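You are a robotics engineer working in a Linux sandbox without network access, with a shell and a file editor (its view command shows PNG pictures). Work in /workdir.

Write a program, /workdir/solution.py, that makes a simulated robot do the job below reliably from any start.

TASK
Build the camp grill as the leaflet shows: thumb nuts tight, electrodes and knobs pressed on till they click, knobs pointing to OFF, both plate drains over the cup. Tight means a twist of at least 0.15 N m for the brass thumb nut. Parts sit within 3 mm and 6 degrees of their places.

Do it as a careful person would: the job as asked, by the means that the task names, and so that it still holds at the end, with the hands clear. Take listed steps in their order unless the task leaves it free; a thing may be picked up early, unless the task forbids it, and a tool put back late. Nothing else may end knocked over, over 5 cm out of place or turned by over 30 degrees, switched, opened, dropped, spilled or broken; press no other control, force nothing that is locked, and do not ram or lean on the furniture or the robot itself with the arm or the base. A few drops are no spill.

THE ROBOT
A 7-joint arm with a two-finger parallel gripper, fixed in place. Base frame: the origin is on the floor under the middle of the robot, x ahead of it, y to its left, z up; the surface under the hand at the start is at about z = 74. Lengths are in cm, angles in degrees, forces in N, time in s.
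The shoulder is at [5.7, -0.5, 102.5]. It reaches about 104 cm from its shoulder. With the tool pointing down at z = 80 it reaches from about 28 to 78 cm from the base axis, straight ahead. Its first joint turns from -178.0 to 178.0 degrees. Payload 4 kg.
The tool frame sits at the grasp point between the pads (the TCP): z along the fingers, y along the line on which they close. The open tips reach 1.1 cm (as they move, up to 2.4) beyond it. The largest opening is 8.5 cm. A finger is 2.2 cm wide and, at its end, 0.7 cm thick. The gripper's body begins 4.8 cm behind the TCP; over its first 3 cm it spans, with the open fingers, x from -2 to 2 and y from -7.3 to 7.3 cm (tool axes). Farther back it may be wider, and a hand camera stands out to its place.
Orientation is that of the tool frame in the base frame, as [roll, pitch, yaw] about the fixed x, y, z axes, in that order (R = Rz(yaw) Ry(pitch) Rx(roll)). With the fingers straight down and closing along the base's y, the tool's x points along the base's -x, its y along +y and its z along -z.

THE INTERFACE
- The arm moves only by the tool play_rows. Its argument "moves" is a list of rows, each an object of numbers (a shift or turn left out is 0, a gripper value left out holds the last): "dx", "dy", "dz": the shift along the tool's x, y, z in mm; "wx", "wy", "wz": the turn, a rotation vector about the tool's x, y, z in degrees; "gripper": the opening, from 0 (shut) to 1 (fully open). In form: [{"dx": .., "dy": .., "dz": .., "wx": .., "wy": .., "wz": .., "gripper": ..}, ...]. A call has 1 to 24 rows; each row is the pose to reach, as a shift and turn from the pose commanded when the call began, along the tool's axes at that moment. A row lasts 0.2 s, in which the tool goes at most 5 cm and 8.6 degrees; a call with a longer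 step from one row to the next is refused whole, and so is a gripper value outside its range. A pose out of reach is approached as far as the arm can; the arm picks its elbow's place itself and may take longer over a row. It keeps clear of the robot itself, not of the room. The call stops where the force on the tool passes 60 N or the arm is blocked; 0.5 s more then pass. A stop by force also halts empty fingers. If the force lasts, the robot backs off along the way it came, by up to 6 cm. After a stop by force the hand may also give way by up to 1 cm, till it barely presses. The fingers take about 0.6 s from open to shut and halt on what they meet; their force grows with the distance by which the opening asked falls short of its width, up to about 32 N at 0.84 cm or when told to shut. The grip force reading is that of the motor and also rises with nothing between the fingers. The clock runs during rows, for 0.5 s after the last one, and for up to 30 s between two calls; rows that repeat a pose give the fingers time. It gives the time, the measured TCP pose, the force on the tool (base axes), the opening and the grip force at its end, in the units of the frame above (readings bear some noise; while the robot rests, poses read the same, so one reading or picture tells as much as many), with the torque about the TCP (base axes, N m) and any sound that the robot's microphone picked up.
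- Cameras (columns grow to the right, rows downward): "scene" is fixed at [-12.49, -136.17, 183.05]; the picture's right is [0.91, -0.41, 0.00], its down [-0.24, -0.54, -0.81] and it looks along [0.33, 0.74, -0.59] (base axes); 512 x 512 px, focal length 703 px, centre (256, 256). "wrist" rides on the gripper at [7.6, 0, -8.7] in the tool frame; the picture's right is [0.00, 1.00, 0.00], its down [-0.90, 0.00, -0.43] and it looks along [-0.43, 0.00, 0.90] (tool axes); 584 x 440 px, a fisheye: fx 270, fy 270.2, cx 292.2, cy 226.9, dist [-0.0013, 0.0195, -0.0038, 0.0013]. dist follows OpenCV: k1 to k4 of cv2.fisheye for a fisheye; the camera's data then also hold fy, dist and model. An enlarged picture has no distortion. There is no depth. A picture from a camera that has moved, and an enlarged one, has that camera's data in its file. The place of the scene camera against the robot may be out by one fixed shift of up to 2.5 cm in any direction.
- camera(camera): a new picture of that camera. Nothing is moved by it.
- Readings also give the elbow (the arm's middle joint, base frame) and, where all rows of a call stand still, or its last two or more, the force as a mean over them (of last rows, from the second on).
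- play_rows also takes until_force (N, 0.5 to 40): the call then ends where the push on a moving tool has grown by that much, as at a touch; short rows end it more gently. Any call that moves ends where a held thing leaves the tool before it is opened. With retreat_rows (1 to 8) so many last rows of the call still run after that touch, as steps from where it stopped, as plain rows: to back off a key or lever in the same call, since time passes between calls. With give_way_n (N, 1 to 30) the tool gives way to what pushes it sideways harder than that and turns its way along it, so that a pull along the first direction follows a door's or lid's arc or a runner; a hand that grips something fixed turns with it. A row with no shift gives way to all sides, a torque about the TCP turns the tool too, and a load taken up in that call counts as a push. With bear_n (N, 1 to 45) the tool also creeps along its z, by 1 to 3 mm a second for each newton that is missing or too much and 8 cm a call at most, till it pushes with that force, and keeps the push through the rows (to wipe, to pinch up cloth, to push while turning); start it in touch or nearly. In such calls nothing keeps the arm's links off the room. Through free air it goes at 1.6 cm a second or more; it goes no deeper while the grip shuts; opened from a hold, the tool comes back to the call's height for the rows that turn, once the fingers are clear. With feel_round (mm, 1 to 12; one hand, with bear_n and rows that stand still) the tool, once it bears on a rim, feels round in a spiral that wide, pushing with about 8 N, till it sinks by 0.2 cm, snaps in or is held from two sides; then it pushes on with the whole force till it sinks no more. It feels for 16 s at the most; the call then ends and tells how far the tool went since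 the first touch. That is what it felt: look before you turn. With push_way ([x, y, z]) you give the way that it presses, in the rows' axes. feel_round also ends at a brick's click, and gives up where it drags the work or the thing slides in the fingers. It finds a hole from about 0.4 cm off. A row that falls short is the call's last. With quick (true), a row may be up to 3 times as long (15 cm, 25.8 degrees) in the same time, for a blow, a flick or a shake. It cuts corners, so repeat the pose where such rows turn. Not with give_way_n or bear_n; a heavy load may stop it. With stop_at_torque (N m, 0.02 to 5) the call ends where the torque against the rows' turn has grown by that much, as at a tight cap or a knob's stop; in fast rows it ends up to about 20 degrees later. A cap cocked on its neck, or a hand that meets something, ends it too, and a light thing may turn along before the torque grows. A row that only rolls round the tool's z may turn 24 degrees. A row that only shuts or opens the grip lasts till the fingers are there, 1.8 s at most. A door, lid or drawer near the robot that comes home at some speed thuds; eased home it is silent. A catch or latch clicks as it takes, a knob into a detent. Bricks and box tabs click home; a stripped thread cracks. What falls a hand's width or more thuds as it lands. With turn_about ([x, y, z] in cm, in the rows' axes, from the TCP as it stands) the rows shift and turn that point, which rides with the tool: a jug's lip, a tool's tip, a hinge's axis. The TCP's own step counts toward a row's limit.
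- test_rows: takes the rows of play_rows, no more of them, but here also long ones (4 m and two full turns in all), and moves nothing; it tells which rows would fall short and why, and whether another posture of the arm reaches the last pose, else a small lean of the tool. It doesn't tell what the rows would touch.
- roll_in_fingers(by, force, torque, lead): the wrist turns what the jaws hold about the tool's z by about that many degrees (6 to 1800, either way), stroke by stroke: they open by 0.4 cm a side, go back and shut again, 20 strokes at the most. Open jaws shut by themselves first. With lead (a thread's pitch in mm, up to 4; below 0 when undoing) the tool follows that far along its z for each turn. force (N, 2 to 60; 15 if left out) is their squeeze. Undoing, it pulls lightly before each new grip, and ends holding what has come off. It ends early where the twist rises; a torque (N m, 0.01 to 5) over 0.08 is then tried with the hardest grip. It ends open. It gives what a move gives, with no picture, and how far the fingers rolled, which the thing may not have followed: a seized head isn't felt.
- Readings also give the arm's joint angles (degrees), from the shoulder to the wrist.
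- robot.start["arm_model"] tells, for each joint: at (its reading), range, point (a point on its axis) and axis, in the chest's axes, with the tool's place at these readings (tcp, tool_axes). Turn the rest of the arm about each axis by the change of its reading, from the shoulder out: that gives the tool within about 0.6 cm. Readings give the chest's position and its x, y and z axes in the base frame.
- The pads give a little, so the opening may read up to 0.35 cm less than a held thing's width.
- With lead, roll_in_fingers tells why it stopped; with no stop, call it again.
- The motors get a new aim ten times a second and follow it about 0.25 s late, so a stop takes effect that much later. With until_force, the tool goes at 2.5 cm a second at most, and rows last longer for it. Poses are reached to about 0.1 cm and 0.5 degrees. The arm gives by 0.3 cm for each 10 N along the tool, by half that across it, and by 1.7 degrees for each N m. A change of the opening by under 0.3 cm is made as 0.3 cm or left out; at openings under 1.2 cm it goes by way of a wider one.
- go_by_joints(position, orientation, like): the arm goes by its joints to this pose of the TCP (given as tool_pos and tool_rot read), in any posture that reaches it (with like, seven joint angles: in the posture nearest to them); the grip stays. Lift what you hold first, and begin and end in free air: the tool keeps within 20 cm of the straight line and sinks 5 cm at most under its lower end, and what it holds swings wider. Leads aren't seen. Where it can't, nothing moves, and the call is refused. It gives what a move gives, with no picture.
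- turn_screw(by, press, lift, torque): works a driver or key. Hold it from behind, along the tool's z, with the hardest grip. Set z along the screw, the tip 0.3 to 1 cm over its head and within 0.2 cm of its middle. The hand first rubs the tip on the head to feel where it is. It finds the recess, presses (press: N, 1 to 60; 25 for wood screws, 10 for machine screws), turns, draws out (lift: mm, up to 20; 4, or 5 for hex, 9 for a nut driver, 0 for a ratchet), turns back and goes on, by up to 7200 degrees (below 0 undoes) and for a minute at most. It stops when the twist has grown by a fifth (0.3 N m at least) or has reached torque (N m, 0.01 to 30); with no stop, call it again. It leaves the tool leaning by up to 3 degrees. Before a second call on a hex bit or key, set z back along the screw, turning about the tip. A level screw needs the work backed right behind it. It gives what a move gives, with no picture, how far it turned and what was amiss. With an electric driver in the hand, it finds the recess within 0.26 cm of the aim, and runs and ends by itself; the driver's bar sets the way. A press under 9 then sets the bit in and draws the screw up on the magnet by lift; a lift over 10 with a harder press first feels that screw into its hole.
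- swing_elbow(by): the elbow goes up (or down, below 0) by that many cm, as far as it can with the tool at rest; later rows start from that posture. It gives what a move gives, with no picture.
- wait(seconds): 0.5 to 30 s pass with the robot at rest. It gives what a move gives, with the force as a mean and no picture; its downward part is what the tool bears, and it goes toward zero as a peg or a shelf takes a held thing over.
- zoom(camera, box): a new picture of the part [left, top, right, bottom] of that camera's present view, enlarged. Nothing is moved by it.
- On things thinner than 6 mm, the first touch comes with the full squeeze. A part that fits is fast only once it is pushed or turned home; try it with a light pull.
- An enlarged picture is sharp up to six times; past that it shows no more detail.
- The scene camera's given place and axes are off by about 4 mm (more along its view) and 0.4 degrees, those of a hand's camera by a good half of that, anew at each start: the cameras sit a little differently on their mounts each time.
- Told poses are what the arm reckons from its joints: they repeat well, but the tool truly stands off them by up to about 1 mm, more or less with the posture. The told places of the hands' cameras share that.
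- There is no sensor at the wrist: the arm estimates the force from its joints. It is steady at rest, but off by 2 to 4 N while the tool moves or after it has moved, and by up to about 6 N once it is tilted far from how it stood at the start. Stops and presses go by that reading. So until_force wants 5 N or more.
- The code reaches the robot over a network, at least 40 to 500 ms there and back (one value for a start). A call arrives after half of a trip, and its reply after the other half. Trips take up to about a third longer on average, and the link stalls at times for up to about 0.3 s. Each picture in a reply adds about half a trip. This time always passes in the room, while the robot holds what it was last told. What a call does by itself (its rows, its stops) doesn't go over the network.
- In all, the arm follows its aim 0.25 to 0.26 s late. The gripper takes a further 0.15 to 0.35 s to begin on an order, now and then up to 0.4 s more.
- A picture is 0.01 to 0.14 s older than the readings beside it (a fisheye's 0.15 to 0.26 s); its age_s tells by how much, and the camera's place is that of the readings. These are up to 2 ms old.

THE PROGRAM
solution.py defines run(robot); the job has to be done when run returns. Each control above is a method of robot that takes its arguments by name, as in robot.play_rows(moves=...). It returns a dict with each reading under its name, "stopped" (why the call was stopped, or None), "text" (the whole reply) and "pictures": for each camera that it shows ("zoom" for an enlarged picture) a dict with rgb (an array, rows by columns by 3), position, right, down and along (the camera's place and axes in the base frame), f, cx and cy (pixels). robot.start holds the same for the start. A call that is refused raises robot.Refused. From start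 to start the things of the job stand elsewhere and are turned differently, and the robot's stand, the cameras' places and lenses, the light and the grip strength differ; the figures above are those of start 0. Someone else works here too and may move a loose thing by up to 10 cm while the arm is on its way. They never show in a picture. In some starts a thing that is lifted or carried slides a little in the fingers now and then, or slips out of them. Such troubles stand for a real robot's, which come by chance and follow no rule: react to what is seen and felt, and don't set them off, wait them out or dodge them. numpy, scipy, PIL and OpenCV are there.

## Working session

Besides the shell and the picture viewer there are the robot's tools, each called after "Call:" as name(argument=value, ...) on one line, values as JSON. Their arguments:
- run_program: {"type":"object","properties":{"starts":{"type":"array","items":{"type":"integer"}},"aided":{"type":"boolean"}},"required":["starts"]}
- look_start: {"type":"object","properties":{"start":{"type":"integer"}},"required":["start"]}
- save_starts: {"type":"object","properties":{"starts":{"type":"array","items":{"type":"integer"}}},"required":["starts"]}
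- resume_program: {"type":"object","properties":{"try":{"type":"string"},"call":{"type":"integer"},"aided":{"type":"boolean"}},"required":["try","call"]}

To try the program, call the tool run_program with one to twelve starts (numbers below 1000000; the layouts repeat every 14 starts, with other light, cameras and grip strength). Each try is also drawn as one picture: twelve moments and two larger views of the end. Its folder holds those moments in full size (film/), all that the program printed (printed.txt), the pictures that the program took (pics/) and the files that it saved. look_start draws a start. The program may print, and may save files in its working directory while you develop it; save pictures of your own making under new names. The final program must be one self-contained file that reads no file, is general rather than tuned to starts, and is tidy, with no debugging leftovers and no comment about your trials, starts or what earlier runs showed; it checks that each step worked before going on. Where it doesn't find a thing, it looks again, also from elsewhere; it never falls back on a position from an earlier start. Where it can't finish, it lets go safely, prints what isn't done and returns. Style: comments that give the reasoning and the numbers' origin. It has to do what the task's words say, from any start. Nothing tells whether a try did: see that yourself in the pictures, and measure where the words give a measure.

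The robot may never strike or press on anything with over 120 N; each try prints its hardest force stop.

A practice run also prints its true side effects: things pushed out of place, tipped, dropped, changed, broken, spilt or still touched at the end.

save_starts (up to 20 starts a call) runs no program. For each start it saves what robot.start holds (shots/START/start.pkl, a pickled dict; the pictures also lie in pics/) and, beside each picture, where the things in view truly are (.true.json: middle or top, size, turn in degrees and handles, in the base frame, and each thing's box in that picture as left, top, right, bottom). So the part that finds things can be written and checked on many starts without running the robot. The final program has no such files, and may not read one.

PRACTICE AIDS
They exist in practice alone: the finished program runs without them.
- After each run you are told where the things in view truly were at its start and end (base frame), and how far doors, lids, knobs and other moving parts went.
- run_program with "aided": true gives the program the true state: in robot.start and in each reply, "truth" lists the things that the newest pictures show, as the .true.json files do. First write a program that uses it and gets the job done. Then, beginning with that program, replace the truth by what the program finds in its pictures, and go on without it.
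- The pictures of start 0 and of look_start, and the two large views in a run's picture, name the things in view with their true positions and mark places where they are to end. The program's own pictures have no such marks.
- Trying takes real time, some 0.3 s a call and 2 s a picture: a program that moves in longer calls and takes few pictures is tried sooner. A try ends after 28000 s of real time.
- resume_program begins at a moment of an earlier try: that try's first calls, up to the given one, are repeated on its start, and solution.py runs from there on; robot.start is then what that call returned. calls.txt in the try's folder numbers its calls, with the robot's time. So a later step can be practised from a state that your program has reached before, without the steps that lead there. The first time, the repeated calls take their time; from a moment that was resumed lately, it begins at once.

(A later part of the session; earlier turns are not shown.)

Call:
run_program(starts=[34,35,36,37])

```text
start 34: the program ran to its end; ended at 1258 s after 626 calls; force stops 0; side effects: none; picture: runs/027_start34/film.png
truly, at the start (base frame, cm): green fire box middle [48.6, -6.6, 77.7], turned -90.0 degrees; burner tube middle [72.0, 14.6, 74.9], turned 1.0 degrees; heat tent middle [41.4, -28.9, 75.1], turned -90.0 degrees; flat cooking plate middle [58.8, 19.7, 75.3], turned -93.0 degrees; burner tube middle [44.7, 20.0, 75.5], turned 180.0 degrees; heat tent middle [41.2, -35.5, 75.1], turned -90.0 degrees; ribbed cooking plate middle [70.9, -41.3, 75.3], turned -95.0 degrees; side wind guard middle [59.8, 38.4, 78.6], turned -5.0 degrees; side wind guard middle [59.5, 34.9, 78.6], turned -5.0 degrees; back wind guard middle [59.3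, 31.4, 78.6], turned -5.0 degrees; drip cup middle [45.4, 44.8, 75.8], turned -128.0 degrees; brass thumb nut middle [58.8, -58.4, 75.0], turned -111.0 degrees; spark electrode middle [43.2, -42.0, 74.6], turned 95.0 degrees; grey gas knob middle [36.0, -42.5, 75.4], turned 76.0 degrees; brass thumb nut middle [55.4, -34.9, 75.0], turned -167.0 degrees; spark electrode middle [46.4, -54.6, 74.6], turned -79.0 degrees
truly, at the end (base frame, cm): green fire box middle [48.6, -6.6, 77.7], turned -90.0 degrees; flat cooking plate middle [50.3, 1.1, 82.1], turned -90.0 degrees; ribbed cooking plate middle [51.7, -14.4, 82.1], turned 90.0 degrees; side wind guard middle [51.2, -22.8, 82.0], turned 0.0 degrees; side wind guard middle [51.0, 9.2, 82.0], turned 0.0 degrees; back wind guard middle [60.6, -6.6, 82.0], turned -90.0 degrees; drip cup middle [39.6, -6.7, 79.2], turned -89.0 degrees; grey gas knob middle [38.8, 2.5, 81.2], turned -90.0 degrees; grey gas knob middle [38.9, -15.9, 81.2], turned -90.0 degrees; leaflet middle [88.2, -4.4, 87.3], turned -90.0 degrees; burner block middle [42.2, 21.6, 74.7], turned -90.0 degrees
calls 626 real 1280 cpu 100

start 35: the program ran to its end; ended at 1429 s after 695 calls; force stops 0; side effects: none; picture: runs/027_start35/film.png
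truly, at the start (base frame, cm): green fire box middle [48.2, 1.7, 77.7], turned -94.0 degrees; burner tube middle [31.3, 12.1, 74.9], turned -178.0 degrees; heat tent middle [36.9, -21.5, 75.1], turned -79.0 degrees; flat cooking plate middle [56.4, 29.4, 75.3], turned -96.0 degrees; burner tube middle [36.1, 51.4, 74.9], turned -116.0 degrees; heat tent middle [34.7, -33.2, 75.1], turned 172.0 degrees; ribbed cooking plate middle [56.1, -25.5, 75.3], turned -91.0 degrees; side wind guard middle [52.5, 48.2, 78.6], turned 0.0 degrees; side wind guard middle [52.5, 44.7, 78.6], turned 0.0 degrees; back wind guard middle [52.5, 41.2, 78.6], turned 0.0 degrees; drip cup middle [36.2, 39.2, 75.8], turned -45.0 degrees; brass thumb nut middle [61.4, -54.0, 75.0], turned -100.0 degrees; spark electrode middle [45.0, -49.1, 74.6], turned 99.0 degrees; grey gas knob middle [37.3, -44.4, 75.4], turned 82.0 degrees; brass thumb nut middle [40.8, -31.0, 75.0], turned 167.0 degrees; spark electrode middle [58.5, -49.5, 74.6], turned 140.0 degrees
truly, at the end (base frame, cm): green fire box middle [48.2, 1.8, 77.7], turned -94.0 degrees; flat cooking plate middle [50.6, 9.3, 82.1], turned -94.0 degrees; ribbed cooking plate middle [49.6, -6.1, 82.1], turned -94.0 degrees; side wind guard middle [49.6, -14.6, 82.0], turned -4.0 degrees; side wind guard middle [51.8, 17.8, 82.0], turned -4.0 degrees; back wind guard middle [60.0, 1.0, 82.0], turned 86.0 degrees; drip cup middle [39.2, 2.4, 79.2], turned -94.0 degrees; grey gas knob middle [38.8, -20.6, 75.4], turned -69.0 degrees; grey gas knob middle [57.6, -37.1, 75.4], turned 79.0 degrees; leaflet middle [86.0, -4.5, 87.3], turned -88.0 degrees; electrode block middle [47.0, -42.5, 74.9], turned -90.0 degrees
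[383] TROUBLE it slipped out of the fingers t 895.30 z 85.74 F (1.70 1.40 -0.40) Tz -0.03 
[429] TROUBLE a knob is not to be found t 963.50 z 104.24 F (0.70 2.20 -0.30) Tz -0.01 w 8
[467] TROUBLE a knob is not to be found t 1019.00 z 104.19 F (0.80 2.80 0.00) Tz 0.04 w 8.
GAVE UP knobs clicked on at OFF a knob is not to be found
calls 695 real 1368 cpu 84

start 36: the program ran to its end; ended at 1181 s after 589 calls; force stops 0; side effects: none; picture: runs/027_start36/film.png
truly, at the start (base frame, cm): green fire box middle [49.9, -1.1, 77.7], turned -92.0 degrees; burner tube middle [47.3, 30.2, 74.9], turned -171.0 degrees; heat tent middle [37.0, -29.8, 75.1], turned -24.0 degrees; flat cooking plate middle [60.8, 27.7, 75.3], turned 177.0 degrees; burner tube middle [38.9, 30.8, 75.5], turned -172.0 degrees; heat tent middle [49.6, -53.5, 75.1], turned 178.0 degrees; ribbed cooking plate middle [53.1, -30.8, 75.3], turned -88.0 degrees; side wind guard middle [52.5, 48.2, 78.6], turned 0.0 degrees; side wind guard middle [52.5, 44.7, 78.6], turned 0.0 degrees; back wind guard middle [52.5, 41.2, 78.6], turned 0.0 degrees; drip cup middle [54.0, 57.2, 75.8], turned -93.0 degrees; brass thumb nut middle [69.2, -26.5, 75.0], turned -17.0 degrees; spark electrode middle [62.0, -47.2, 74.6], turned 179.0 degrees; grey gas knob middle [67.5, -36.4, 75.4], turned 92.0 degrees; brass thumb nut middle [80.9, -39.7, 75.0], turned 101.0 degrees; spark electrode middle [66.2, -12.7, 74.6], turned -150.0 degrees
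truly, at the end (base frame, cm): green fire box middle [49.9, -1.0, 77.7], turned -92.0 degrees; flat cooking plate middle [52.0, 6.6, 82.1], turned -91.0 degrees; ribbed cooking plate middle [51.5, -8.8, 82.1], turned -92.0 degrees; side wind guard middle [58.0, 19.7, 74.1], turned -9.0 degrees; side wind guard middle [52.5, 44.7, 78.6], turned 0.0 degrees; back wind guard middle [52.5, 41.2, 78.6], turned 0.0 degrees; drip cup middle [41.0, -0.8, 79.2], turned -92.0 degrees; grey gas knob middle [40.4, 8.4, 81.2], turned -92.0 degrees; grey gas knob middle [39.9, -9.9, 81.2], turned -91.0 degrees
[324] TROUBLE it slipped out of the fingers t 722.20 z 79.38 F (-0.20 -1.40 -0.50) Tz -0.1
[504] TROUBLE it slipped out of the fingers t 1065.70 z 93.31 F (1.90 -0.70 -0.40) Tz -0.1
[548] TROUBLE a side guard is not to be found t 1123.90 z 104.09 F (1.40 -0.50 -0.20) Tz -
[586] TROUBLE a side guard is not to be found t 1173.90 z 104.05 F (2.40 -1.50 0.20) Tz 0.
GAVE UP wind guards in their clips a side guard is not to be found
calls 589 real 1147 cpu 75

start 37: the program ran to its end; ended at 1302 s after 659 calls; force stops 0; side effects: none; picture: runs/027_start37/film.png
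truly, at the start (base frame, cm): green fire box middle [51.6, 3.4, 77.7], turned -90.0 degrees; burner tube middle [41.6, 33.2, 75.5], turned 155.0 degrees; heat tent middle [40.2, -18.4, 75.1], turned -89.0 degrees; flat cooking plate middle [64.0, 29.8, 75.3], turned -87.0 degrees; burner tube middle [46.1, 31.0, 75.5], turned 155.0 degrees; heat tent middle [39.9, -28.8, 75.1], turned -148.0 degrees; ribbed cooking plate middle [58.0, -25.2, 75.3], turned -88.0 degrees; side wind guard middle [56.1, 58.1, 78.6], turned 14.0 degrees; side wind guard middle [56.9, 54.7, 78.6], turned 14.0 degrees; back wind guard middle [57.8, 51.4, 78.6], turned 14.0 degrees; drip cup middle [38.5, 56.0, 75.8], turned 136.0 degrees; brass thumb nut middle [59.4, -43.8, 75.0], turned -77.0 degrees; spark electrode middle [73.6, -8.9, 74.6], turned -173.0 degrees; grey gas knob middle [41.3, -45.6, 75.4], turned -25.0 degrees; brass thumb nut middle [70.8, -15.9, 75.0], turned 67.0 degrees; spark electrode middle [34.4, -5.8, 74.6], turned 28.0 degrees
truly, at the end (base frame, cm): green fire box middle [51.6, 3.4, 77.7], turned -90.0 degrees; flat cooking plate middle [53.4, 11.1, 82.1], turned -90.0 degrees; ribbed cooking plate middle [53.5, -4.3, 82.1], turned -90.0 degrees; side wind guard middle [56.1, 58.1, 78.6], turned 14.0 degrees; side wind guard middle [56.9, 54.8, 78.6], turned 14.0 degrees; back wind guard middle [58.1, 51.0, 78.6], turned 13.0 degrees; drip cup middle [42.7, 3.3, 79.2], turned 90.0 degrees; brass thumb nut middle [59.4, -43.8, 75.0], turned -77.0 degrees; grey gas knob middle [41.9, -5.9, 81.2], turned -90.0 degrees; brass thumb nut middle [71.3, -7.3, 75.0], turned 129.0 degrees; grey gas knob middle [41.8, 12.5, 81.2], turned -90.0 degrees; guard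 block middle [57.0, 54.5, 75.0], turned -76.0 degrees; burner block middle [44.2, 33.7, 74.7], turned -116.0 degrees
[74] TROUBLE it slipped out of the fingers t 194.20 z 83.96 F (-1.10 -1.30 0.40) Tz -0.12 
[84] TROUBLE the nut is not where it was t 212.20 z 84.35 F (0.60 1.00 -1.40) Tz -0.10 w 8
[94] TROUBLE the nut is not where it was t 229.90 z 84.37 F (0.50 0.00 0.10) Tz -0.03 w 8.
GAVE UP thumb nuts tight the nut is not where it was
[411] TROUBLE the back guard does not go into its place t 877.00 z 89.29 F (-1.70 1.20 -3.
[529] TROUBLE the back guard does not go into its place t 1075.60 z 89.52 F (-2.40 2.00 -3
[645] TROUBLE the back guard does not go into its place t 1270.60 z 88.90 F (-0.10 1.10 -1
GAVE UP wind guards in their clips the back guard does not go into its place
calls 659 real 1353 cpu 82
```

```bash
cd /workdir; R=runs/027_start; echo 34; grep -n "plate\|mount" ${R}34/log.txt | cut -c1-170; tail -42 ${R}34/log.txt | cut -c1-150 | grep -v "down\|width"; echo; echo 35; grep -B8 -A14 "slipped" ${R}35/log.txt | cut -c1-170; grep -B4 "left the tool" ${R}35/replies.txt | cut -c1-200
```

```text
34
1:[27] mount (-0.16 -0.07 0.13) (0.02 -0.04 0.03) pads (0.08 -0.09 0.13) 0.84 box (48.43 -6.58 73.87) -89.45
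3:[27] found flat plate (58.79 19.71) -92.53 0.49
4:[27] found ribbed plate (72.43 -41.23) 85.49 0.38
184:[385] take flat plate (25) (17.25 65.07 77.42 0.00 0.00 70.22) -> (1.31 53.81 84.12 0.00 0.00 89.24)
185:[388] inspect flat plate (0.14 -0.01 0.00) (0.00 0.00 -0.07) 0.69
206:[424] check flat plate (-0.03 0.15 -0.06) (1.00 -0.12 0.04) 0.53
207:[424] take ribbed plate (2) (-27.07 74.24 77.57 3.84 -9.23 -157.44) -> (-25.40 50.46 84.27 -4.38 8.99 25.95)
208:[429] inspect ribbed plate (-0.21 -0.10 0.00) (0.00 0.00 -0.05) 0.61
217:[449] check ribbed plate (0.04 -0.02 0.06) (-0.02 -0.16 0.02) 0.53
[541] sight (-0.48 0.06 0.01) 0.06 0.59
[541] check back guard (0.04 0.51 0.03) (4.52 -0.07 -0.01) 0.82
[541] take back guard (0) (-6.74 55.11 86.36 0.00 0.00 -82.64) -> (-6.74 55.08 86.32 0.00 0.00 -82.71)
[545] inspect back guard (-0.75 -0.01 0.00) (-0.01 0.94 0.14) 0.77
[553] in hand (-0.01 0.02 -0.00) (-0.05 0.04 -0.29) 0.79 0.00
[553] sight (-0.03 -0.01 0.00) 0.03 0.69
[554] aim (0 0) (0.07 0.03 2.54) (-0.05 0.05 0.21)
[556] landed 0.09 (0.06 0.01) t 1152.00 z 86.48 F (-2.20 0.70 -1.10) Tz -0.17 w 0.28  S
[562] sight (-0.49 -0.03 0.01) -0.03 0.57
[562] check back guard (0.02 -0.35 0.06) (-1.77 -0.25 0.19) 0.77
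[562] take back guard (0) (-6.91 54.22 86.39 0.00 0.00 -82.35) -> (-6.74 55.08 86.32 0.00 0.00 -82.71)
[566] inspect back guard (0.36 0.03 0.00) (0.01 -0.96 -0.15) 0.76
[574] in hand (-0.03 0.05 -0.00) (-0.08 -0.10 -0.21) 0.83 0.00
[574] sight (-0.06 0.01 -0.00) 0.02 0.69
[575] aim (0 0) (0.02 0.02 2.48) (-0.11 0.08 0.14)
[577] landed 0.22 (0.01 0.03) t 1183.50 z 86.59 F (-1.10 1.00 -0.70) Tz -0.24 w 0.28  S
[583] sight (-0.25 -0.01 0.01) 0.02 0.71
[583] check back guard (-0.01 0.36 0.08) (-0.70 -0.23 -0.02) 0.85
[583] take back guard (0) (-6.72 55.13 86.41 0.00 0.00 -82.71) -> (-6.74 55.08 86.32 0.00 0.00 -82.71)
[587] inspect back guard (0.12 0.01 0.00) (0.00 -0.05 -0.03) 0.82
[595] in hand (-0.04 0.02 -0.00) (0.05 -0.05 -0.18) 0.80 0.00
[595] sight (-0.04 0.02 -0.00) 0.02 0.70
[596] aim (0 0) (-0.04 0.01 2.56) (0.05 -0.15 0.12)
[598] landed 0.09 (0.05 0.00) t 1215.60 z 86.50 F (-1.20 0.80 0.20) Tz -0.27 w 0.28  S
[604] sight (-0.27 -0.01 -0.00) 0.13 0.73
[604] check back guard (-0.01 0.45 0.14) (-0.46 -0.33 -0.12) 0.86
[604] take back guard (0) (-6.69 55.22 86.45 0.00 0.00 -82.73) -> (-6.74 55.08 86.32 0.00 0.00 -82.71)
[608] inspect back guard (0.06 0.02 0.00) (0.00 -0.07 -0.06) 0.83
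[616] in hand (-0.04 0.03 -0.00) (0.01 -0.11 -0.20) 0.82 0.00
[616] sight (-0.01 0.02 -0.00) -0.00 0.68
[617] aim (0 0) (0.00 0.00 2.48) (0.00 0.09 0.26)
[619] landed 0.14 (-0.03 -0.05) t 1246.80 z 86.62 F (-0.50 -0.70 -1.10) Tz -0.19 w 0.28  S
[625] sight (-0.23 0.00 0.00) -0.11 0.73
[625] check back guard (0.03 0.23 -0.03) (0.24 0.39 -0.18) 0.86

35
[366] aim (0 0) (-0.06 -0.07 1.07) (0.16 0.19 0.10)
[368] landed 0.06 (0.01 -0.03) t 861.00 z 80.70 F (0.80 2.30 1.30) Tz 0.11 w 4.85  S
[372] sight (0.00 0.12 0.06) -0.13 0.57
[372] check tent (0.15 0.05 0.01) (-0.10 -0.31 0.24) 0.55
[372] take knob (0) (-54.82 54.37 78.01 0.00 0.00 -132.48) -> (-12.17 32.40 83.86 0.00 0.00 8.64)
[376] inspect knob (-0.05 -0.04 0.00) (0.00 0.00 0.98) 0.62
[378] down -0.02 (-0.04 0.01 -0.02)
[379] width 1.24 39.80
[383] TROUBLE it slipped out of the fingers t 895.30 z 85.74 F (1.70 1.40 -0.40) Tz -0.03 w 0.00  S
[392] found knob (27.32 -19.14) -179.70 0.00
[411] found knob (30.99 -65.03) -34.14 0.00
[429] found knob (49.14 -64.94) 4.55 0.00
[429] TROUBLE a knob is not to be found t 963.50 z 104.24 F (0.70 2.20 -0.30) Tz -0.01 w 8.52  
[449] found knob (31.11 -64.96) -34.04 0.00
[467] found knob (50.38 -65.35) -45.98 0.00
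[467] TROUBLE a knob is not to be found t 1019.00 z 104.19 F (0.80 2.80 0.00) Tz 0.04 w 8.52  
[467] GAVE UP knobs clicked on at OFF a knob is not to be found
[469] take cup (0) (52.42 49.44 78.08 0.00 0.00 -12.88) -> (3.97 33.18 81.48 0.00 0.00 -7.50)
[473] inspect cup (-0.19 0.07 0.00) (0.00 0.00 5.55) 0.50
[475] down -0.03 (0.02 -0.01 -0.03)
[476] width 5.59 39.60
[482] in hand (0.00 -0.04 0.02) (-0.15 -0.72 -0.15) 0.50 0.00
[482] sight (0.08 0.20 0.02) -0.20 0.49
[379] play_rows 1 {} 883.50 (37.12 -44.34 78.28) (179.80 0.10 173.70) F (1.40 2.40 1.10) T (-0.48 0.26 0.02) w 1.24 J (-43 49 21 86 -21 49 -115) ()
[380] play_rows 4 {'until_force': 8} 885.00 (37.14 -44.39 79.81) (179.80 0.10 173.70) F (0.30 1.70 -1.50) T (-0.30 0.12 -0.05) w 1.24 J (-43 48 21 85 -20 51 -116) ()
[381] play_rows 4 {} 886.90 (37.12 -44.34 81.32) (179.80 0.10 173.70) F (0.20 1.40 -1.40) T (-0.29 0.13 -0.02) w 1.24 J (-43 46 22 85 -20 53 -116) ()
[382] play_rows 13 {} 890.30 (40.41 -35.78 82.24) (179.90 0.10 -148.30) F (0.80 1.60 -0.60) T (-0.39 0.09 0.06) w 1.24 J (-39 40 12 94 -10 47 -93) ()
[383] play_rows 23 {} 895.30 (41.81 -19.65 85.74) (-179.90 0.10 -73.40) F (1.70 1.40 -0.40) T (-0.27 0.32 -0.03) w 0.00 J (-36 28 -9 109 6 43 -50) (stopped in row 23: the held thing left the tool; the
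```

```bash
cd /workdir && R=runs/027_start; echo 36; grep -B5 -A9 "slipped" ${R}36/log.txt | cut -c1-170; grep -B4 "left the tool" ${R}36/replies.txt | cut -c1-200; echo 37; grep -B5 -A22 "slipped" ${R}37/log.txt | cut -c1-170; grep -B4 "left the tool" ${R}37/replies.txt | cut -c1-200; grep -A26 -m1 "take back guard" ${R}37/log.txt | cut -c1-170
```

```text
36
[313] press 15 t 702.50 z 80.05 F (1.20 -0.10 0.50) Tz -0.21 w 1.29 heard S
[315] take tent (8) (-49.98 68.10 76.20 0.00 0.00 -42.23) -> (-11.90 42.93 80.60 0.00 0.00 10.33)
[318] inspect tent (-0.08 0.07 0.00) (0.00 0.00 0.43) 0.77
[321] down -0.04 (-0.01 -0.02 -0.04)
[322] width 4.83 37.50
[324] TROUBLE it slipped out of the fingers t 722.20 z 79.38 F (-0.20 -1.40 -0.50) Tz -0.11 w 3.75  S
[332] found tent (49.84 -53.53) -1.56 0.74
[332] found block (47.02 -42.63) -179.86 0.55
[332] take tent (8) (-49.82 67.99 76.20 0.00 0.00 -41.74) -> (-11.90 42.93 80.60 0.00 0.00 10.33)
[334] inspect tent (-0.02 0.02 0.00) (0.00 0.00 0.08) 0.75
[336] down 0.00 (-0.06 0.01 0.00)
[337] width 4.83 37.90
[343] in hand (0.01 0.01 0.01) (-0.14 -4.22 -0.00) 0.62 0.00
[343] sight (-0.00 0.04 0.06) 0.02 0.60
[344] aim (0 0) (-0.08 -0.05 1.17) (0.17 0.12 0.27)
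--
[493] check ribbed plate (-0.00 0.04 0.06) (0.10 -0.11 -0.21) 0.59
[493] take side guard (0) (46.09 66.93 82.94 0.00 0.00 -45.27) -> (-20.65 49.13 86.34 0.00 0.00 19.07)
[497] inspect side guard (0.13 -0.32 0.01) (-3.25 -0.05 -0.64) 0.78
[499] down -0.05 (0.07 0.02 -0.05)
[500] width 0.28 33.20
[504] TROUBLE it slipped out of the fingers t 1065.70 z 93.31 F (1.90 -0.70 -0.40) Tz -0.14 w 0.00 heard S
[512] found side guard (55.72 15.78) 171.15 0.13
[530] found side guard (62.21 63.72) 40.05 0.12
[548] found side guard (62.00 63.60) 40.04 0.12
[548] TROUBLE a side guard is not to be found t 1123.90 z 104.09 F (1.40 -0.50 -0.20) Tz -0.10 w 8.51  
[568] found side guard (62.12 63.60) 40.44 0.12
[586] found side guard (62.18 63.85) 39.24 0.12
[586] TROUBLE a side guard is not to be found t 1173.90 z 104.05 F (2.40 -1.50 0.20) Tz 0.10 w 8.51  
[586] GAVE UP wind guards in their clips a side guard is not to be found
[320] swing_elbow 0 {'by': 30} 713.40 (49.86 -52.03 83.21) (180.00 0.00 -91.50) F (0.40 -0.20 -0.40) T (-0.31 -0.15 -0.14) w 5.84 J (-45 63 16 41 -15 77 -36) (out of reach, approached as far as the ar
[321] play_rows 16 {'until_force': 6.0} 717.20 (49.80 -52.01 76.25) (180.00 0.00 -91.50) F (0.30 -1.10 -0.30) T (-0.18 -0.04 -0.06) w 5.84 J (-45 67 16 45 -16 69 -35) ()
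[322] play_rows 1 {} 718.90 (49.80 -51.96 76.34) (-180.00 0.00 -91.90) F (0.30 -0.80 -0.50) T (-0.28 -0.07 -0.09) w 4.83 J (-45 67 16 45 -16 69 -35) ()
[323] play_rows 4 {'until_force': 8} 720.30 (49.77 -51.96 77.83) (-180.00 0.00 -91.90) F (0.30 -1.10 -1.60) T (-0.09 -0.16 -0.09) w 4.83 J (-45 66 16 45 -16 71 -35) ()
[324] play_rows 4 {} 722.20 (49.80 -51.96 79.38) (-179.90 0.00 -91.90) F (-0.20 -1.40 -0.50) T (-0.06 -0.21 -0.11) w 3.75 J (-45 65 16 44 -15 72 -35) (stopped in row 4: the held thing left the tool; t
--
[500] play_rows 1 {} 1056.40 (52.55 48.01 83.02) (179.90 0.10 -0.10) F (0.30 -1.20 1.00) T (-0.17 -0.08 -0.04) w 0.28 J (46 61 2 46 -2 74 -45) ()
[501] play_rows 4 {'until_force': 8} 1057.80 (52.51 47.96 84.49) (179.90 0.10 -0.10) F (0.70 -0.60 -0.80) T (-0.19 -0.02 -0.33) w 0.28 J (46 60 2 45 -2 75 -45) ()
[502] play_rows 4 {} 1059.70 (52.54 48.00 86.09) (179.90 0.10 -0.10) F (0.70 -0.80 -2.00) T (-0.16 -0.03 -0.28) w 0.28 J (46 59 2 43 -2 78 -45) ()
[503] play_rows 13 {} 1063.00 (60.12 31.54 89.54) (-180.00 0.00 -0.60) F (1.00 -0.70 -1.50) T (-0.28 -0.04 -0.02) w 0.28 J (31 50 2 56 -1 74 -30) ()
[504] play_rows 16 {} 1065.70 (62.45 14.11 93.31) (-179.90 -0.10 -1.10) F (1.90 -0.70 -0.40) T (-0.17 0.17 -0.14) w 0.00 J (14 42 1 66 -1 72 -14) (heard: thud stopped in row 10: the held thing left th
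37
[66] check burner (0.05 0.05 -0.11) (-0.04 0.19 -0.17) 0.65
[66] take nut (0) (-13.63 66.73 77.07 0.00 0.00 29.24) -> (11.93 54.22 81.27 0.00 0.00 18.14)
[68] inspect nut (-0.08 0.05 0.00) (0.00 0.00 -8.88) 0.39
[70] down -0.01 (0.03 0.01 -0.01)
[71] width 2.07 39.20
[74] TROUBLE it slipped out of the fingers t 194.20 z 83.96 F (-1.10 -1.30 0.40) Tz -0.12 w 0.00  S
[82] found nut (71.19 -7.15) 7.38 0.21
[82] found electrode (73.28 -8.78) -82.74 0.54
[82] take nut (0) (-6.27 65.58 77.07 0.00 0.00 -46.35) -> (11.93 54.22 81.27 0.00 0.00 18.14)
[84] inspect nut (0.10 0.07 0.00) (0.00 0.00 0.90) 0.16
[84] TROUBLE the nut is not where it was t 212.20 z 84.35 F (0.60 1.00 -1.40) Tz -0.10 w 8.48  
[92] found nut (71.21 -7.07) 8.24 0.12
[92] found electrode (73.26 -8.78) -82.51 0.52
[92] take nut (0) (-6.19 65.60 77.07 0.00 0.00 -45.57) -> (11.93 54.22 81.27 0.00 0.00 18.14)
[94] inspect nut (0.13 -0.00 0.00) (0.00 0.00 0.31) 0.16
[94] TROUBLE the nut is not where it was t 229.90 z 84.37 F (0.50 0.00 0.10) Tz -0.03 w 8.48  
[94] GAVE UP thumb nuts tight the nut is not where it was
[96] take electrode (10 3) (-11.07 28.73 76.49 -9.94 11.23 41.53) -> (55.54 56.03 76.49 15.00 -0.10 -90.37)
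[98] inspect electrode (0.09 -0.14 0.00) (0.00 -0.00 -3.77) 0.54
[100] down -0.01 (0.03 0.00 -0.01)
[101] width 1.29 39.10
[107] in hand (-0.20 0.02 -0.02) (-0.25 -0.71 -0.31) 0.35 0.00
[112] take electrode (3) (57.49 56.07 76.06 -56.95 2.31 -92.32) -> (10.27 46.18 79.58 -32.48 5.84 79.81)
[114] inspect electrode (0.06 -0.30 0.00) (-0.00 -0.00 -0.39) 0.52
[116] down 0.01 (-0.00 -0.01 0.01)
[117] width 1.29 38.50
[124] in hand (0.49 0.13 -0.04) (0.19 0.61 -2.00) 0.41 0.00
[124] sight (-0.05 -0.04 0.06) 0.09 0.56
[70] play_rows 16 {'until_force': 6.0} 186.60 (70.86 -15.83 77.40) (-179.90 0.10 6.70) F (1.60 0.00 -1.70) T (-0.12 0.22 0.06) w 3.05 J (-20 66 -18 48 18 68 12) ()
[71] play_rows 1 {} 188.10 (70.85 -15.81 77.46) (-180.00 -0.20 6.70) F (-0.10 0.90 0.20) T (-0.09 -0.07 -0.04) w 2.07 J (-20 65 -18 49 18 67 12) ()
[72] play_rows 4 {'until_force': 8} 189.80 (70.78 -15.86 78.93) (-180.00 -0.20 6.70) F (-2.00 -1.20 -1.30) T (0.02 -0.15 -0.19) w 2.07 J (-20 64 -18 49 18 69 12) ()
[73] play_rows 4 {} 191.90 (70.76 -15.86 80.44) (-180.00 -0.20 6.70) F (-2.20 0.60 -0.90) T (-0.19 -0.25 -0.06) w 2.07 J (-20 63 -18 48 17 70 13) ()
[74] play_rows 18 {} 194.20 (68.04 -5.03 83.96) (179.80 -0.40 14.80) F (-1.10 -1.30 0.40) T (0.18 -0.16 -0.12) w 0.00 J (-13 54 -20 62 17 66 9) (stopped in row 7: the held thing left the tool; the com
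[312] take back guard (1) (45.37 71.81 82.92 -7.77 -12.83 -31.19) -> (2.06 57.63 86.32 14.99 -0.52 88.01)
[316] inspect back guard (-0.01 -0.18 0.01) (-3.14 -0.79 -0.22) 0.75
[318] down -0.04 (0.02 -0.03 -0.04)
[319] width 0.28 34.10
[325] in hand (-0.18 0.14 0.01) (0.26 -0.71 0.05) 0.79 0.00
[325] sight (-0.33 -0.00 0.00) 0.02 0.83
[326] aim (0 0) (0.01 -0.03 2.50) (-0.01 -0.22 -0.01)
[328] landed 0.73 (0.02 -0.13) t 751.30 z 87.41 F (0.50 -1.20 0.20) Tz -0.13 w 0.31  S
[331] in hand (0.05 -0.02 0.04) (-0.09 -0.41 0.20) 0.77 0.00
[331] sight (-0.28 -0.03 -0.00) 0.20 0.79
[332] aim (0 0) (0.00 -0.03 2.56) (0.08 -0.15 -0.18)
[334] landed 0.69 (0.04 -0.06) t 760.90 z 87.38 F (0.60 1.10 -0.90) Tz -0.09 w 0.28  S
[337] in hand (-0.01 0.03 0.03) (0.03 -0.27 -0.00) 0.79 0.00
[337] sight (-0.04 0.02 0.00) 0.00 0.63
[338] aim (0.00 0.12) (-0.02 -0.01 2.52) (0.11 0.16 0.11)
[340] landed 0.62 (0.02 -0.12) t 770.90 z 87.35 F (0.00 -1.10 -0.90) Tz -0.05 w 0.28  S
[343] in hand (0.02 -0.03 0.02) (0.09 -0.26 -0.06) 0.81 0.00
[343] sight (-0.27 -0.02 0.00) 0.07 0.86
[344] aim (-0.00 -0.12) (0.01 0.06 2.51) (0.25 -0.06 0.14)
[346] landed 2.26 (-0.01 -0.02) t 779.60 z 89.00 F (-0.20 0.20 -3.60) Tz -0.08 w 0.28  S
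[349] in hand (0.06 0.04 0.03) (0.10 -0.13 -0.08) 0.78 0.00
[349] sight (-0.26 -0.03 -0.00) 0.19 0.76
[350] aim (0.12 0.00) (0.03 -0.01 2.51) (-0.18 0.02 -0.28)
[352] landed 2.28 (0.04 -0.13) t 787.60 z 89.02 F (1.20 1.30 -1.00) Tz -0.03 w 0.28  S
[355] in hand (0.03 -0.01 0.01) (-0.06 -0.08 0.11) 0.79 0.00
[355] sight (-0.25 -0.02 -0.00) 0.12 0.80
[356] aim (-0.12 0.00) (-0.01 -0.01 2.49) (-0.16 -0.01 -0.23)
```

```bash
cd /workdir && cat src/a_geometry.py | sed -n 1,406p
```

```text
import collections
import functools
import itertools

import cv2
import numpy as np
from scipy.spatial import ConvexHull
from scipy.spatial.transform import Rotation

EX, EY, EZ = np.eye(3)


# ---------------------------------------------------------------- poses (4 x 4 matrices, cm and degrees)

def unit(v):
    v = np.asarray(v, float)
    return v / np.linalg.norm(v, axis=-1, keepdims=True).clip(1e-12)


def rot(axis, degrees):
    return cv2.Rodrigues(unit(axis) * np.radians(degrees))[0]


def rotvec(R):
    return Rotation.from_matrix(R[:3, :3]).as_rotvec(degrees=True)


def pose(R=None, p=(0, 0, 0)):
    T = np.eye(4)
    if R is not None:
        T[:3, :3] = R
    T[:3, 3] = p
    return T


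def flat_pose(x, y, z, yaw=0.0):
    return pose(rot(EZ, yaw), (x, y, z))


def inv(T):
    return pose(T[:3, :3].T, -T[:3, :3].T @ T[:3, 3])


def apply(T, points):
    return np.asarray(points, float) @ T[:3, :3].T + T[:3, 3]


def shifted(T, by):
    return pose(T[:3, :3], T[:3, 3] + by)


def turned(T, R, about):
    return pose(R @ T[:3, :3], about + R @ (T[:3, 3] - about))


def between(A, B, share):
    turn = Rotation.from_rotvec(share * rotvec(inv(A) @ B), degrees=True).as_matrix()
    return pose(A[:3, :3] @ turn, A[:3, 3] + share * (B - A)[:3, 3])


def near(A, B, cm, degrees):
    return np.linalg.norm((A - B)[:3, 3]) < cm and np.linalg.norm(rotvec(inv(A) @ B)) < degrees


def heading(v):
    return float(np.degrees(np.arctan2(v[1], v[0])))


def towards(degrees):
    return np.array([np.cos(np.radians(degrees)), np.sin(np.radians(degrees)), 0.0])


def wrap(degrees, period=360.0):
    return (degrees + period / 2) % period - period / 2


def angle(a, b):
    return float(np.degrees(np.arccos(np.clip(unit(a) @ unit(b), -1, 1))))


def align(a, b):
    """The smallest rotation that takes direction a to direction b."""
    axis = np.cross(a, b)
    return rot(axis, angle(a, b)) if np.linalg.norm(axis) > 1e-9 else np.eye(3)


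def upright(T):
    return pose(align(T[:3, 2], EZ) @ T[:3, :3], T[:3, 3])


def hand_down(camera_heading):
    """Tool axes with the fingers straight down and the camera on the side of this heading."""
    x = towards(camera_heading)
    return np.c_[x, np.cross(-EZ, x), -EZ]


# ---------------------------------------------------------------- shapes: unions of convex solids, with their edges

class Solid:
    """A convex body lofted through rings of points; each edge keeps the normals of its two faces."""

    def __init__(self, rings, drawn=True):
        rings = np.asarray(rings, float)
        self.corners = rings.reshape(-1, 3)
        self.middle = self.corners.mean(0)
        self.radius = np.linalg.norm(self.corners - self.middle, axis=1).max()
        self.planes = np.unique(ConvexHull(self.corners).equations.round(4), axis=0)
        following = np.roll(rings, -1, axis=1)
        sides = unit(np.cross(following[1:] - rings[:-1], rings[1:] - following[:-1]))
        outward = rings[:-1] + following[:-1] - 2 * rings[:-1].mean(1, keepdims=True)
        sides *= np.sign((sides * outward).sum())
        cap = np.broadcast_to(unit(np.cross(rings[0] - rings[0].mean(0), following[0] - rings[0]).sum(0)), rings[:1].shape)
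        cap = cap * np.sign(cap[0, 0] @ (rings[-1].mean(0) - rings[0].mean(0)))
        faces = np.concatenate([-cap, sides, cap])
        around = np.stack([rings, following, faces[:-1], faces[1:]], 2).reshape(-1, 4, 3)
        along = np.stack([rings[:-1], rings[1:], sides, np.roll(sides, 1, axis=1)], 2).reshape(-1, 4, 3)
        self.edges = np.concatenate([around, along]) if drawn else np.zeros((0, 4, 3))


def prism(outline, low, high, axes=(0, 1, 2), drawn=True):
    """An outline in two of the axes, drawn out along the third."""
    rings = np.zeros((2, len(outline), 3))
    rings[:, :, axes[:2]] = outline
    rings[:, :, axes[2]] = [[low], [high]]
    return Solid(rings, drawn)


def block(x0, x1, y0, y1, z0, z1, drawn=True):
    return prism([(x0, y0), (x1, y0), (x1, y1), (x0, y1)], z0, z1, drawn=drawn)


def circle(x, y, z, r, count=24):
    a = np.arange(count) * 2 * np.pi / count
    return np.c_[x + r * np.cos(a), y + r * np.sin(a), np.full(count, z)]


def lathe(profile, x=0.0, y=0.0, along_y=False, count=24, drawn=True):
    """A convex profile of (radius, height) pairs turned about a z axis, or about the y axis."""
    rings = np.array([circle(x, y, z, r, count) for r, z in profile])
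    return Solid(rings[:, :, [0, 2, 1]] if along_y else rings, drawn)


def mark(points, normal):
    """A closed line on a face, such as a hole's rim or a painted sign."""
    points = np.asarray(points, float)
    normal = np.broadcast_to(unit(normal), points.shape)
    return np.stack([points, np.roll(points, -1, axis=0), normal, normal], 1)


class Shape:
    SHARP = np.cos(np.radians(28))  # flatter creases only show where they are the outline

    def __init__(self, solids, marks=(), spacing=0.3, counts=None):
        self.solids = solids
        self.corners = np.concatenate([s.corners for s in solids])
        self.middle = (self.corners.min(0) + self.corners.max(0)) / 2
        self.radius = np.linalg.norm(self.corners - self.middle, axis=1).max()
        edges = np.concatenate([s.edges for s in solids] + list(marks))
        sharp = (edges[:, 2] * edges[:, 3]).sum(1) < self.SHARP
        sharp[len(edges) - sum(len(m) for m in marks):] = True
        length = np.linalg.norm(edges[:, 1] - edges[:, 0], axis=1)
        self.counts = np.maximum(1, np.round(length / spacing)).astype(int) if counts is None else counts
        index = np.repeat(np.arange(len(edges)), self.counts)
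        part = np.concatenate([(np.arange(n) + 0.5) / n for n in self.counts])[:, None]
        edges = edges[index]
        self.points = edges[:, 0] * (1 - part) + edges[:, 1] * part
        self.tangents = unit(edges[:, 1] - edges[:, 0])
        self.normals = edges[:, 2:]
        self.sharp = sharp[index]
        self.weights = np.minimum(1.0, (length / self.counts / spacing)[index])

    def facing(self, eye):
        """Indices of the edge points that show as a line from this eye point, were nothing in front of them."""
        front = np.einsum('nij,nj->ni', self.normals, unit(eye - self.points)) > 0
        return np.flatnonzero((front[:, 0] != front[:, 1]) | (self.sharp & front[:, 0]))

    def hides(self, points, eye, grow=-0.015):
        """Which points have a solid between them and the eye (each ray is clipped by the solid's planes)."""
        hidden = np.zeros(len(points), bool)
        rays = eye - points
        lengths = (rays * rays).sum(1)
        for solid in self.solids:
            to_middle = solid.middle - points
            nearest = ((to_middle * rays).sum(1) / lengths).clip(0, 1)
            miss = ((to_middle - nearest[:, None] * rays) ** 2).sum(1)
            test = np.flatnonzero((miss < (solid.radius + grow + 0.05) ** 2) & ~hidden)
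            if len(test):
                height = points[test] @ solid.planes[:, :3].T + solid.planes[:, 3] - grow
                rate = rays[test] @ solid.planes[:, :3].T
                rate[np.abs(rate) < 1e-9] = 1e-9
                cross = -height / rate
                enter = np.where(rate < 0, cross, 0).max(1)
                leave = np.where(rate > 0, cross, 1).min(1)
                hidden[test] = enter < leave
        return hidden

    def gap(self, points):
        """A lower bound of each point's distance from the shape; below 0 inside."""
        return np.min([(points @ s.planes[:, :3].T + s.planes[:, 3]).max(1) for s in self.solids], axis=0)


# ---------------------------------------------------------------- pictures

class Picture:
    """A picture with its camera model. `told` is the camera's pose as reported, `mount` the error of that pose."""

    def __init__(self, data, mount=None):
        self.rgb = data.get('rgb')
        u, _, vt = np.linalg.svd(np.array([data['right'], data['down'], data['along']], float).T)
        self.told = pose(u @ vt, data['position'])
        self.mount = np.eye(4) if mount is None else mount
        self.focal = np.array([data['f'], data.get('fy', data['f'])], float)
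        self.centre = np.array([data['cx'], data['cy']], float) - 0.5
        self.dist = np.array(data['dist'], float) if data.get('model') == 'fisheye' else None
        self.blockers = []
        self._slopes = None

    @property
    def pose(self):
        return self.told @ self.mount

    @property
    def eye(self):
        return self.pose[:3, 3]

    def _bent(self, t):
        return t * (1 + np.polyval(self.dist[::-1], t * t) * t * t)

    def pixel(self, points):
        q = apply(inv(self.pose), points)
        if self.dist is None:
            return self.centre + self.focal * q[..., :2] / q[..., 2:].clip(1e-3)
        r = np.linalg.norm(q[..., :2], axis=-1, keepdims=True) + 1e-9
        return self.centre + self.focal * q[..., :2] / r * self._bent(np.arctan2(r, q[..., 2:]).clip(0, 1.6))

    def ray(self, pixels):
        xy = (np.asarray(pixels, float) - self.centre) / self.focal
        r = np.linalg.norm(xy, axis=-1, keepdims=True) + 1e-9
        t = np.arctan(r) if self.dist is None else r
        for _ in range(0 if self.dist is None else 6):
            t = t * r / self._bent(t)
        return np.concatenate([np.sin(t) * xy / r, np.cos(t)], -1) @ self.pose[:3, :3].T

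    def on_level(self, pixels, z):
        d = self.ray(pixels)
        return self.eye + d * (z - self.eye[2]) / d[..., 2:]

    def inside(self, pixels, margin=0):
        size = np.array(self.rgb.shape[1::-1])
        return ((pixels >= margin) & (pixels <= size - 1 - margin)).all(-1)

    def blocked(self, points):
        """Which points are behind the things known to stand in this picture: the hand, a held part, the box."""
        hidden = np.zeros(len(points), bool)
        for shape, T, grow in self.blockers:
            hidden |= shape.hides(apply(inv(T), points), apply(inv(T), self.eye), grow)
        return hidden

    @property
    def slopes(self):
        """Colour gradients. The square root lifts edges on the dark parts; the unit is the picture's own grain."""
        if self._slopes is None:
            image = cv2.GaussianBlur(np.sqrt(self.rgb.astype(np.float32) + 6), (0, 0), 0.9)
            gx, gy = (cv2.Sobel(image, cv2.CV_32F, *order, scale=1 / 8) for order in ((1, 0), (0, 1)))
            grain = np.median(np.sqrt((gx * gx + gy * gy).sum(2))[::4, ::4]) + 0.02
            self._slopes = gx / grain, gy / grain
        return self._slopes


def sample(image, pixels):
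    """Bilinear lookup at an array (rows, columns, 2) of pixel places."""
    pixels = pixels.astype(np.float32)
    return cv2.remap(image, pixels[..., 0], pixels[..., 1], cv2.INTER_LINEAR, borderMode=cv2.BORDER_REPLICATE)


# ---------------------------------------------------------------- fitting a shape's edges to pictures

class Edges:
    """The visible edge points of a posed shape in one picture, and the picture's edges found across them."""
    PEAKS = 5

    def __init__(self, shape, T, picture, reach, most=700, keep=None):
        eye = apply(inv(T), picture.eye)
        index = shape.facing(eye)
        if keep is not None:
            index = index[keep(shape.points[index])]
        index = index[picture.inside(picture.pixel(apply(T, shape.points[index])), 4)]
        index = index[~shape.hides(shape.points[index], eye)]
        index = index[~picture.blocked(apply(T, shape.points[index]))]
        if len(index) > most:
            index = index[np.linspace(0, len(index) - 1, most).astype(int)]
        points = apply(T, shape.points[index])
        pixels = picture.pixel(points)
        # derivative[n, k]: how pixel n moves when its point moves along base axis k
        derivative = (picture.pixel(points[:, None] + 0.01 * np.eye(3)) - pixels[:, None]) / 0.01
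        scale = np.linalg.norm(derivative, axis=(1, 2)) / np.sqrt(2)
        along = np.einsum('nk,nkc->nc', shape.tangents[index] @ T[:3, :3].T, derivative)
        self.weights = shape.weights[index] * np.minimum(1, 1.5 * np.linalg.norm(along, axis=1) / scale)
        along = unit(along)
        self.across = along[:, ::-1] * [1, -1]
        self.index, self.points, self.pixels, self.picture = index, points, pixels, picture
        self.pull = np.einsum('nkc,nc->nk', derivative, self.across)
        self.scale = float(np.median(scale)) if len(index) else 1.0
        self.reach = int(np.clip(reach * self.scale, 5, 70))
        self.offsets = self.strengths = np.zeros((0, self.PEAKS))
        self.profile = np.zeros((len(index), 2 * self.reach + 1), np.float32)
        if len(index):
            self._find_peaks(along)

    def _find_peaks(self, along):
        steps = np.arange(-self.reach, self.reach + 1)
        line = self.pixels[:, None] + steps[:, None] * self.across[:, None]
        gx, gy = (sum(sample(g, line + k * along[:, None]) for k in (-2, 0, 2)) / 3 for g in self.picture.slopes)
        ax, ay = self.across[:, 0, None, None], self.across[:, 1, None, None]
        response = np.linalg.norm(gx * ax + gy * ay, axis=2)
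        askew = np.linalg.norm(gx * ay - gy * ax, axis=2)
        value = np.maximum(0, response - 1.5 * askew) ** 2 * self.picture.inside(line)
        value = value / (value + 3.0 ** 2)  # an edge three times the grain counts half
        left, mid, right = response[:, :-2], response[:, 1:-1], response[:, 2:]
        peaks = np.where((mid > left) & (mid >= right), value[:, 1:-1], 0)
        self.profile[:, 1:-1] = peaks
        best = np.argsort(-peaks * (1 - 0.5 * np.abs(steps[1:-1]) / self.reach), axis=1)[:, :self.PEAKS]
        fine = 0.5 * (left - right) / np.minimum(left - 2 * mid + right, -1e-6)
        self.offsets = steps[1:-1][best] + np.take_along_axis(fine, best, 1).clip(-0.5, 0.5)
        self.strengths = np.take_along_axis(peaks, best, 1)

    def motion(self, pivot):
        """Pixels across each edge for a shift (cm) and a turn (degrees) of the shape about the pivot."""
        return np.c_[self.pull, np.radians(np.cross(self.points - pivot, self.pull))]

    def support(self, width=1.5):
        """For each point, how well an edge of the picture lies on it (0 to 1)."""
        return (self.strengths * np.exp(-0.5 * (self.offsets / width) ** 2)).max(1, initial=0)


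def best_guess(found, jacobians, spread, width, rng):
    """Random search, narrowed round by round, for the step that puts most model edges on picture edges."""
    tables = []
    for e in found:
        blur = max(1.0, width * e.scale)
        kernel = np.exp(-0.5 * (np.arange(-int(2 * blur), int(2 * blur) + 1) / blur) ** 2)
        padded = np.pad(e.profile, ((0, 0), (len(kernel) // 2,) * 2))
        table = np.max([k * padded[:, i:i + e.profile.shape[1]] for i, k in enumerate(kernel)], axis=0)
        table[:, [0, -1]] = 0
        tables.append(table * e.weights[:, None])
    total = sum(e.weights.sum() for e in found)
    elite = np.zeros((1, len(spread)))
    for size in (1.0, 0.35, 0.15, 0.07):
        tries = np.r_[elite, elite[rng.integers(len(elite), size=1200)] + rng.normal(size=(1200, len(spread))) * spread * size]
        score = -0.004 * total * ((tries / spread) ** 2).sum(1)
        for e, J, table in zip(found, jacobians, tables):
            column = np.rint(tries @ J.T + e.reach).astype(int).clip(0, 2 * e.reach)
            score += table[np.arange(len(J)), column].sum(1)
        elite = tries[np.argsort(-score)[:25]]
    return elite[0]


def settle(found, jacobians, spread, step, so_far, widths=(3.0, 2.0, 1.5, 1.2, 1.2)):
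    """Least squares with soft matches between model and picture edges; returns the step."""
    J = np.concatenate(jacobians)
    offsets, strengths, weights = (np.concatenate([getattr(e, k) for e in found]) for k in ('offsets', 'strengths', 'weights'))
    for width in widths:
        match = strengths * np.exp(-0.5 * ((offsets - (J @ step)[:, None]) / width) ** 2)
        # Neighbouring points share their errors, so each counts as a tenth of a measurement good to 1 px.
        match *= (0.1 * weights / (match.sum(1) + 0.1))[:, None]
        information = J.T @ (J * match.sum(1)[:, None]) + np.diag(spread ** -2.0)
        step = np.linalg.solve(information, J.T @ (match * offsets).sum(1) - so_far / spread ** 2)
    return step


def moved(T, twist, pivot):
    return shifted(turned(T, Rotation.from_rotvec(twist[3:], degrees=True).as_matrix(), pivot), twist[:3])


def support(found):
    total = sum(e.weights.sum() for e in found)
    return float(sum(e.support() @ e.weights for e in found) / (total + 10))


def fit(shape, T, pictures, freedom, pivot=None, keep=None):
    """Moves a shape onto the pictures. Each row of freedom is a twist that it may be off by (one sigma).

    Returns the pose and the share of its visible edges that the pictures show.
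    """
    freedom = np.asarray(freedom, float)
    pivot = apply(T, shape.middle) if pivot is None else pivot
    spread, so_far = np.ones(len(freedom)), np.zeros(len(freedom))
    slack = np.linalg.norm(freedom[:, :3], axis=1).max() + np.radians(np.linalg.norm(freedom[:, 3:], axis=1).max()) * shape.radius / 2
    rng = np.random.default_rng(0)
    for size in (1.0, 0.4, 0, 0):
        found = [Edges(shape, T, p, max(0.15, 2.2 * slack * size), 350 if size else 900, keep) for p in pictures]
        found = [e for e in found if len(e.index)]
        if not found:
            return T, 0.0
        jacobians = [e.motion(pivot) @ freedom.T for e in found]
        step = best_guess(found, jacobians, spread * size, 0.1 * slack * size, rng) if size else 0 * spread
        step = settle(found, jacobians, spread, step, so_far)
        so_far = so_far + step
        T = moved(T, step @ freedom, pivot)
        pivot = pivot + (step @ freedom)[:3]
    return T, support([Edges(shape, T, p, 0, 900, keep) for p in pictures])


def on_table(shift, turn):
    """The freedom of a thing that rests on a level surface."""
    return np.diag([shift, shift, 0, 0, 0, turn])[[0, 1, 5]]
```

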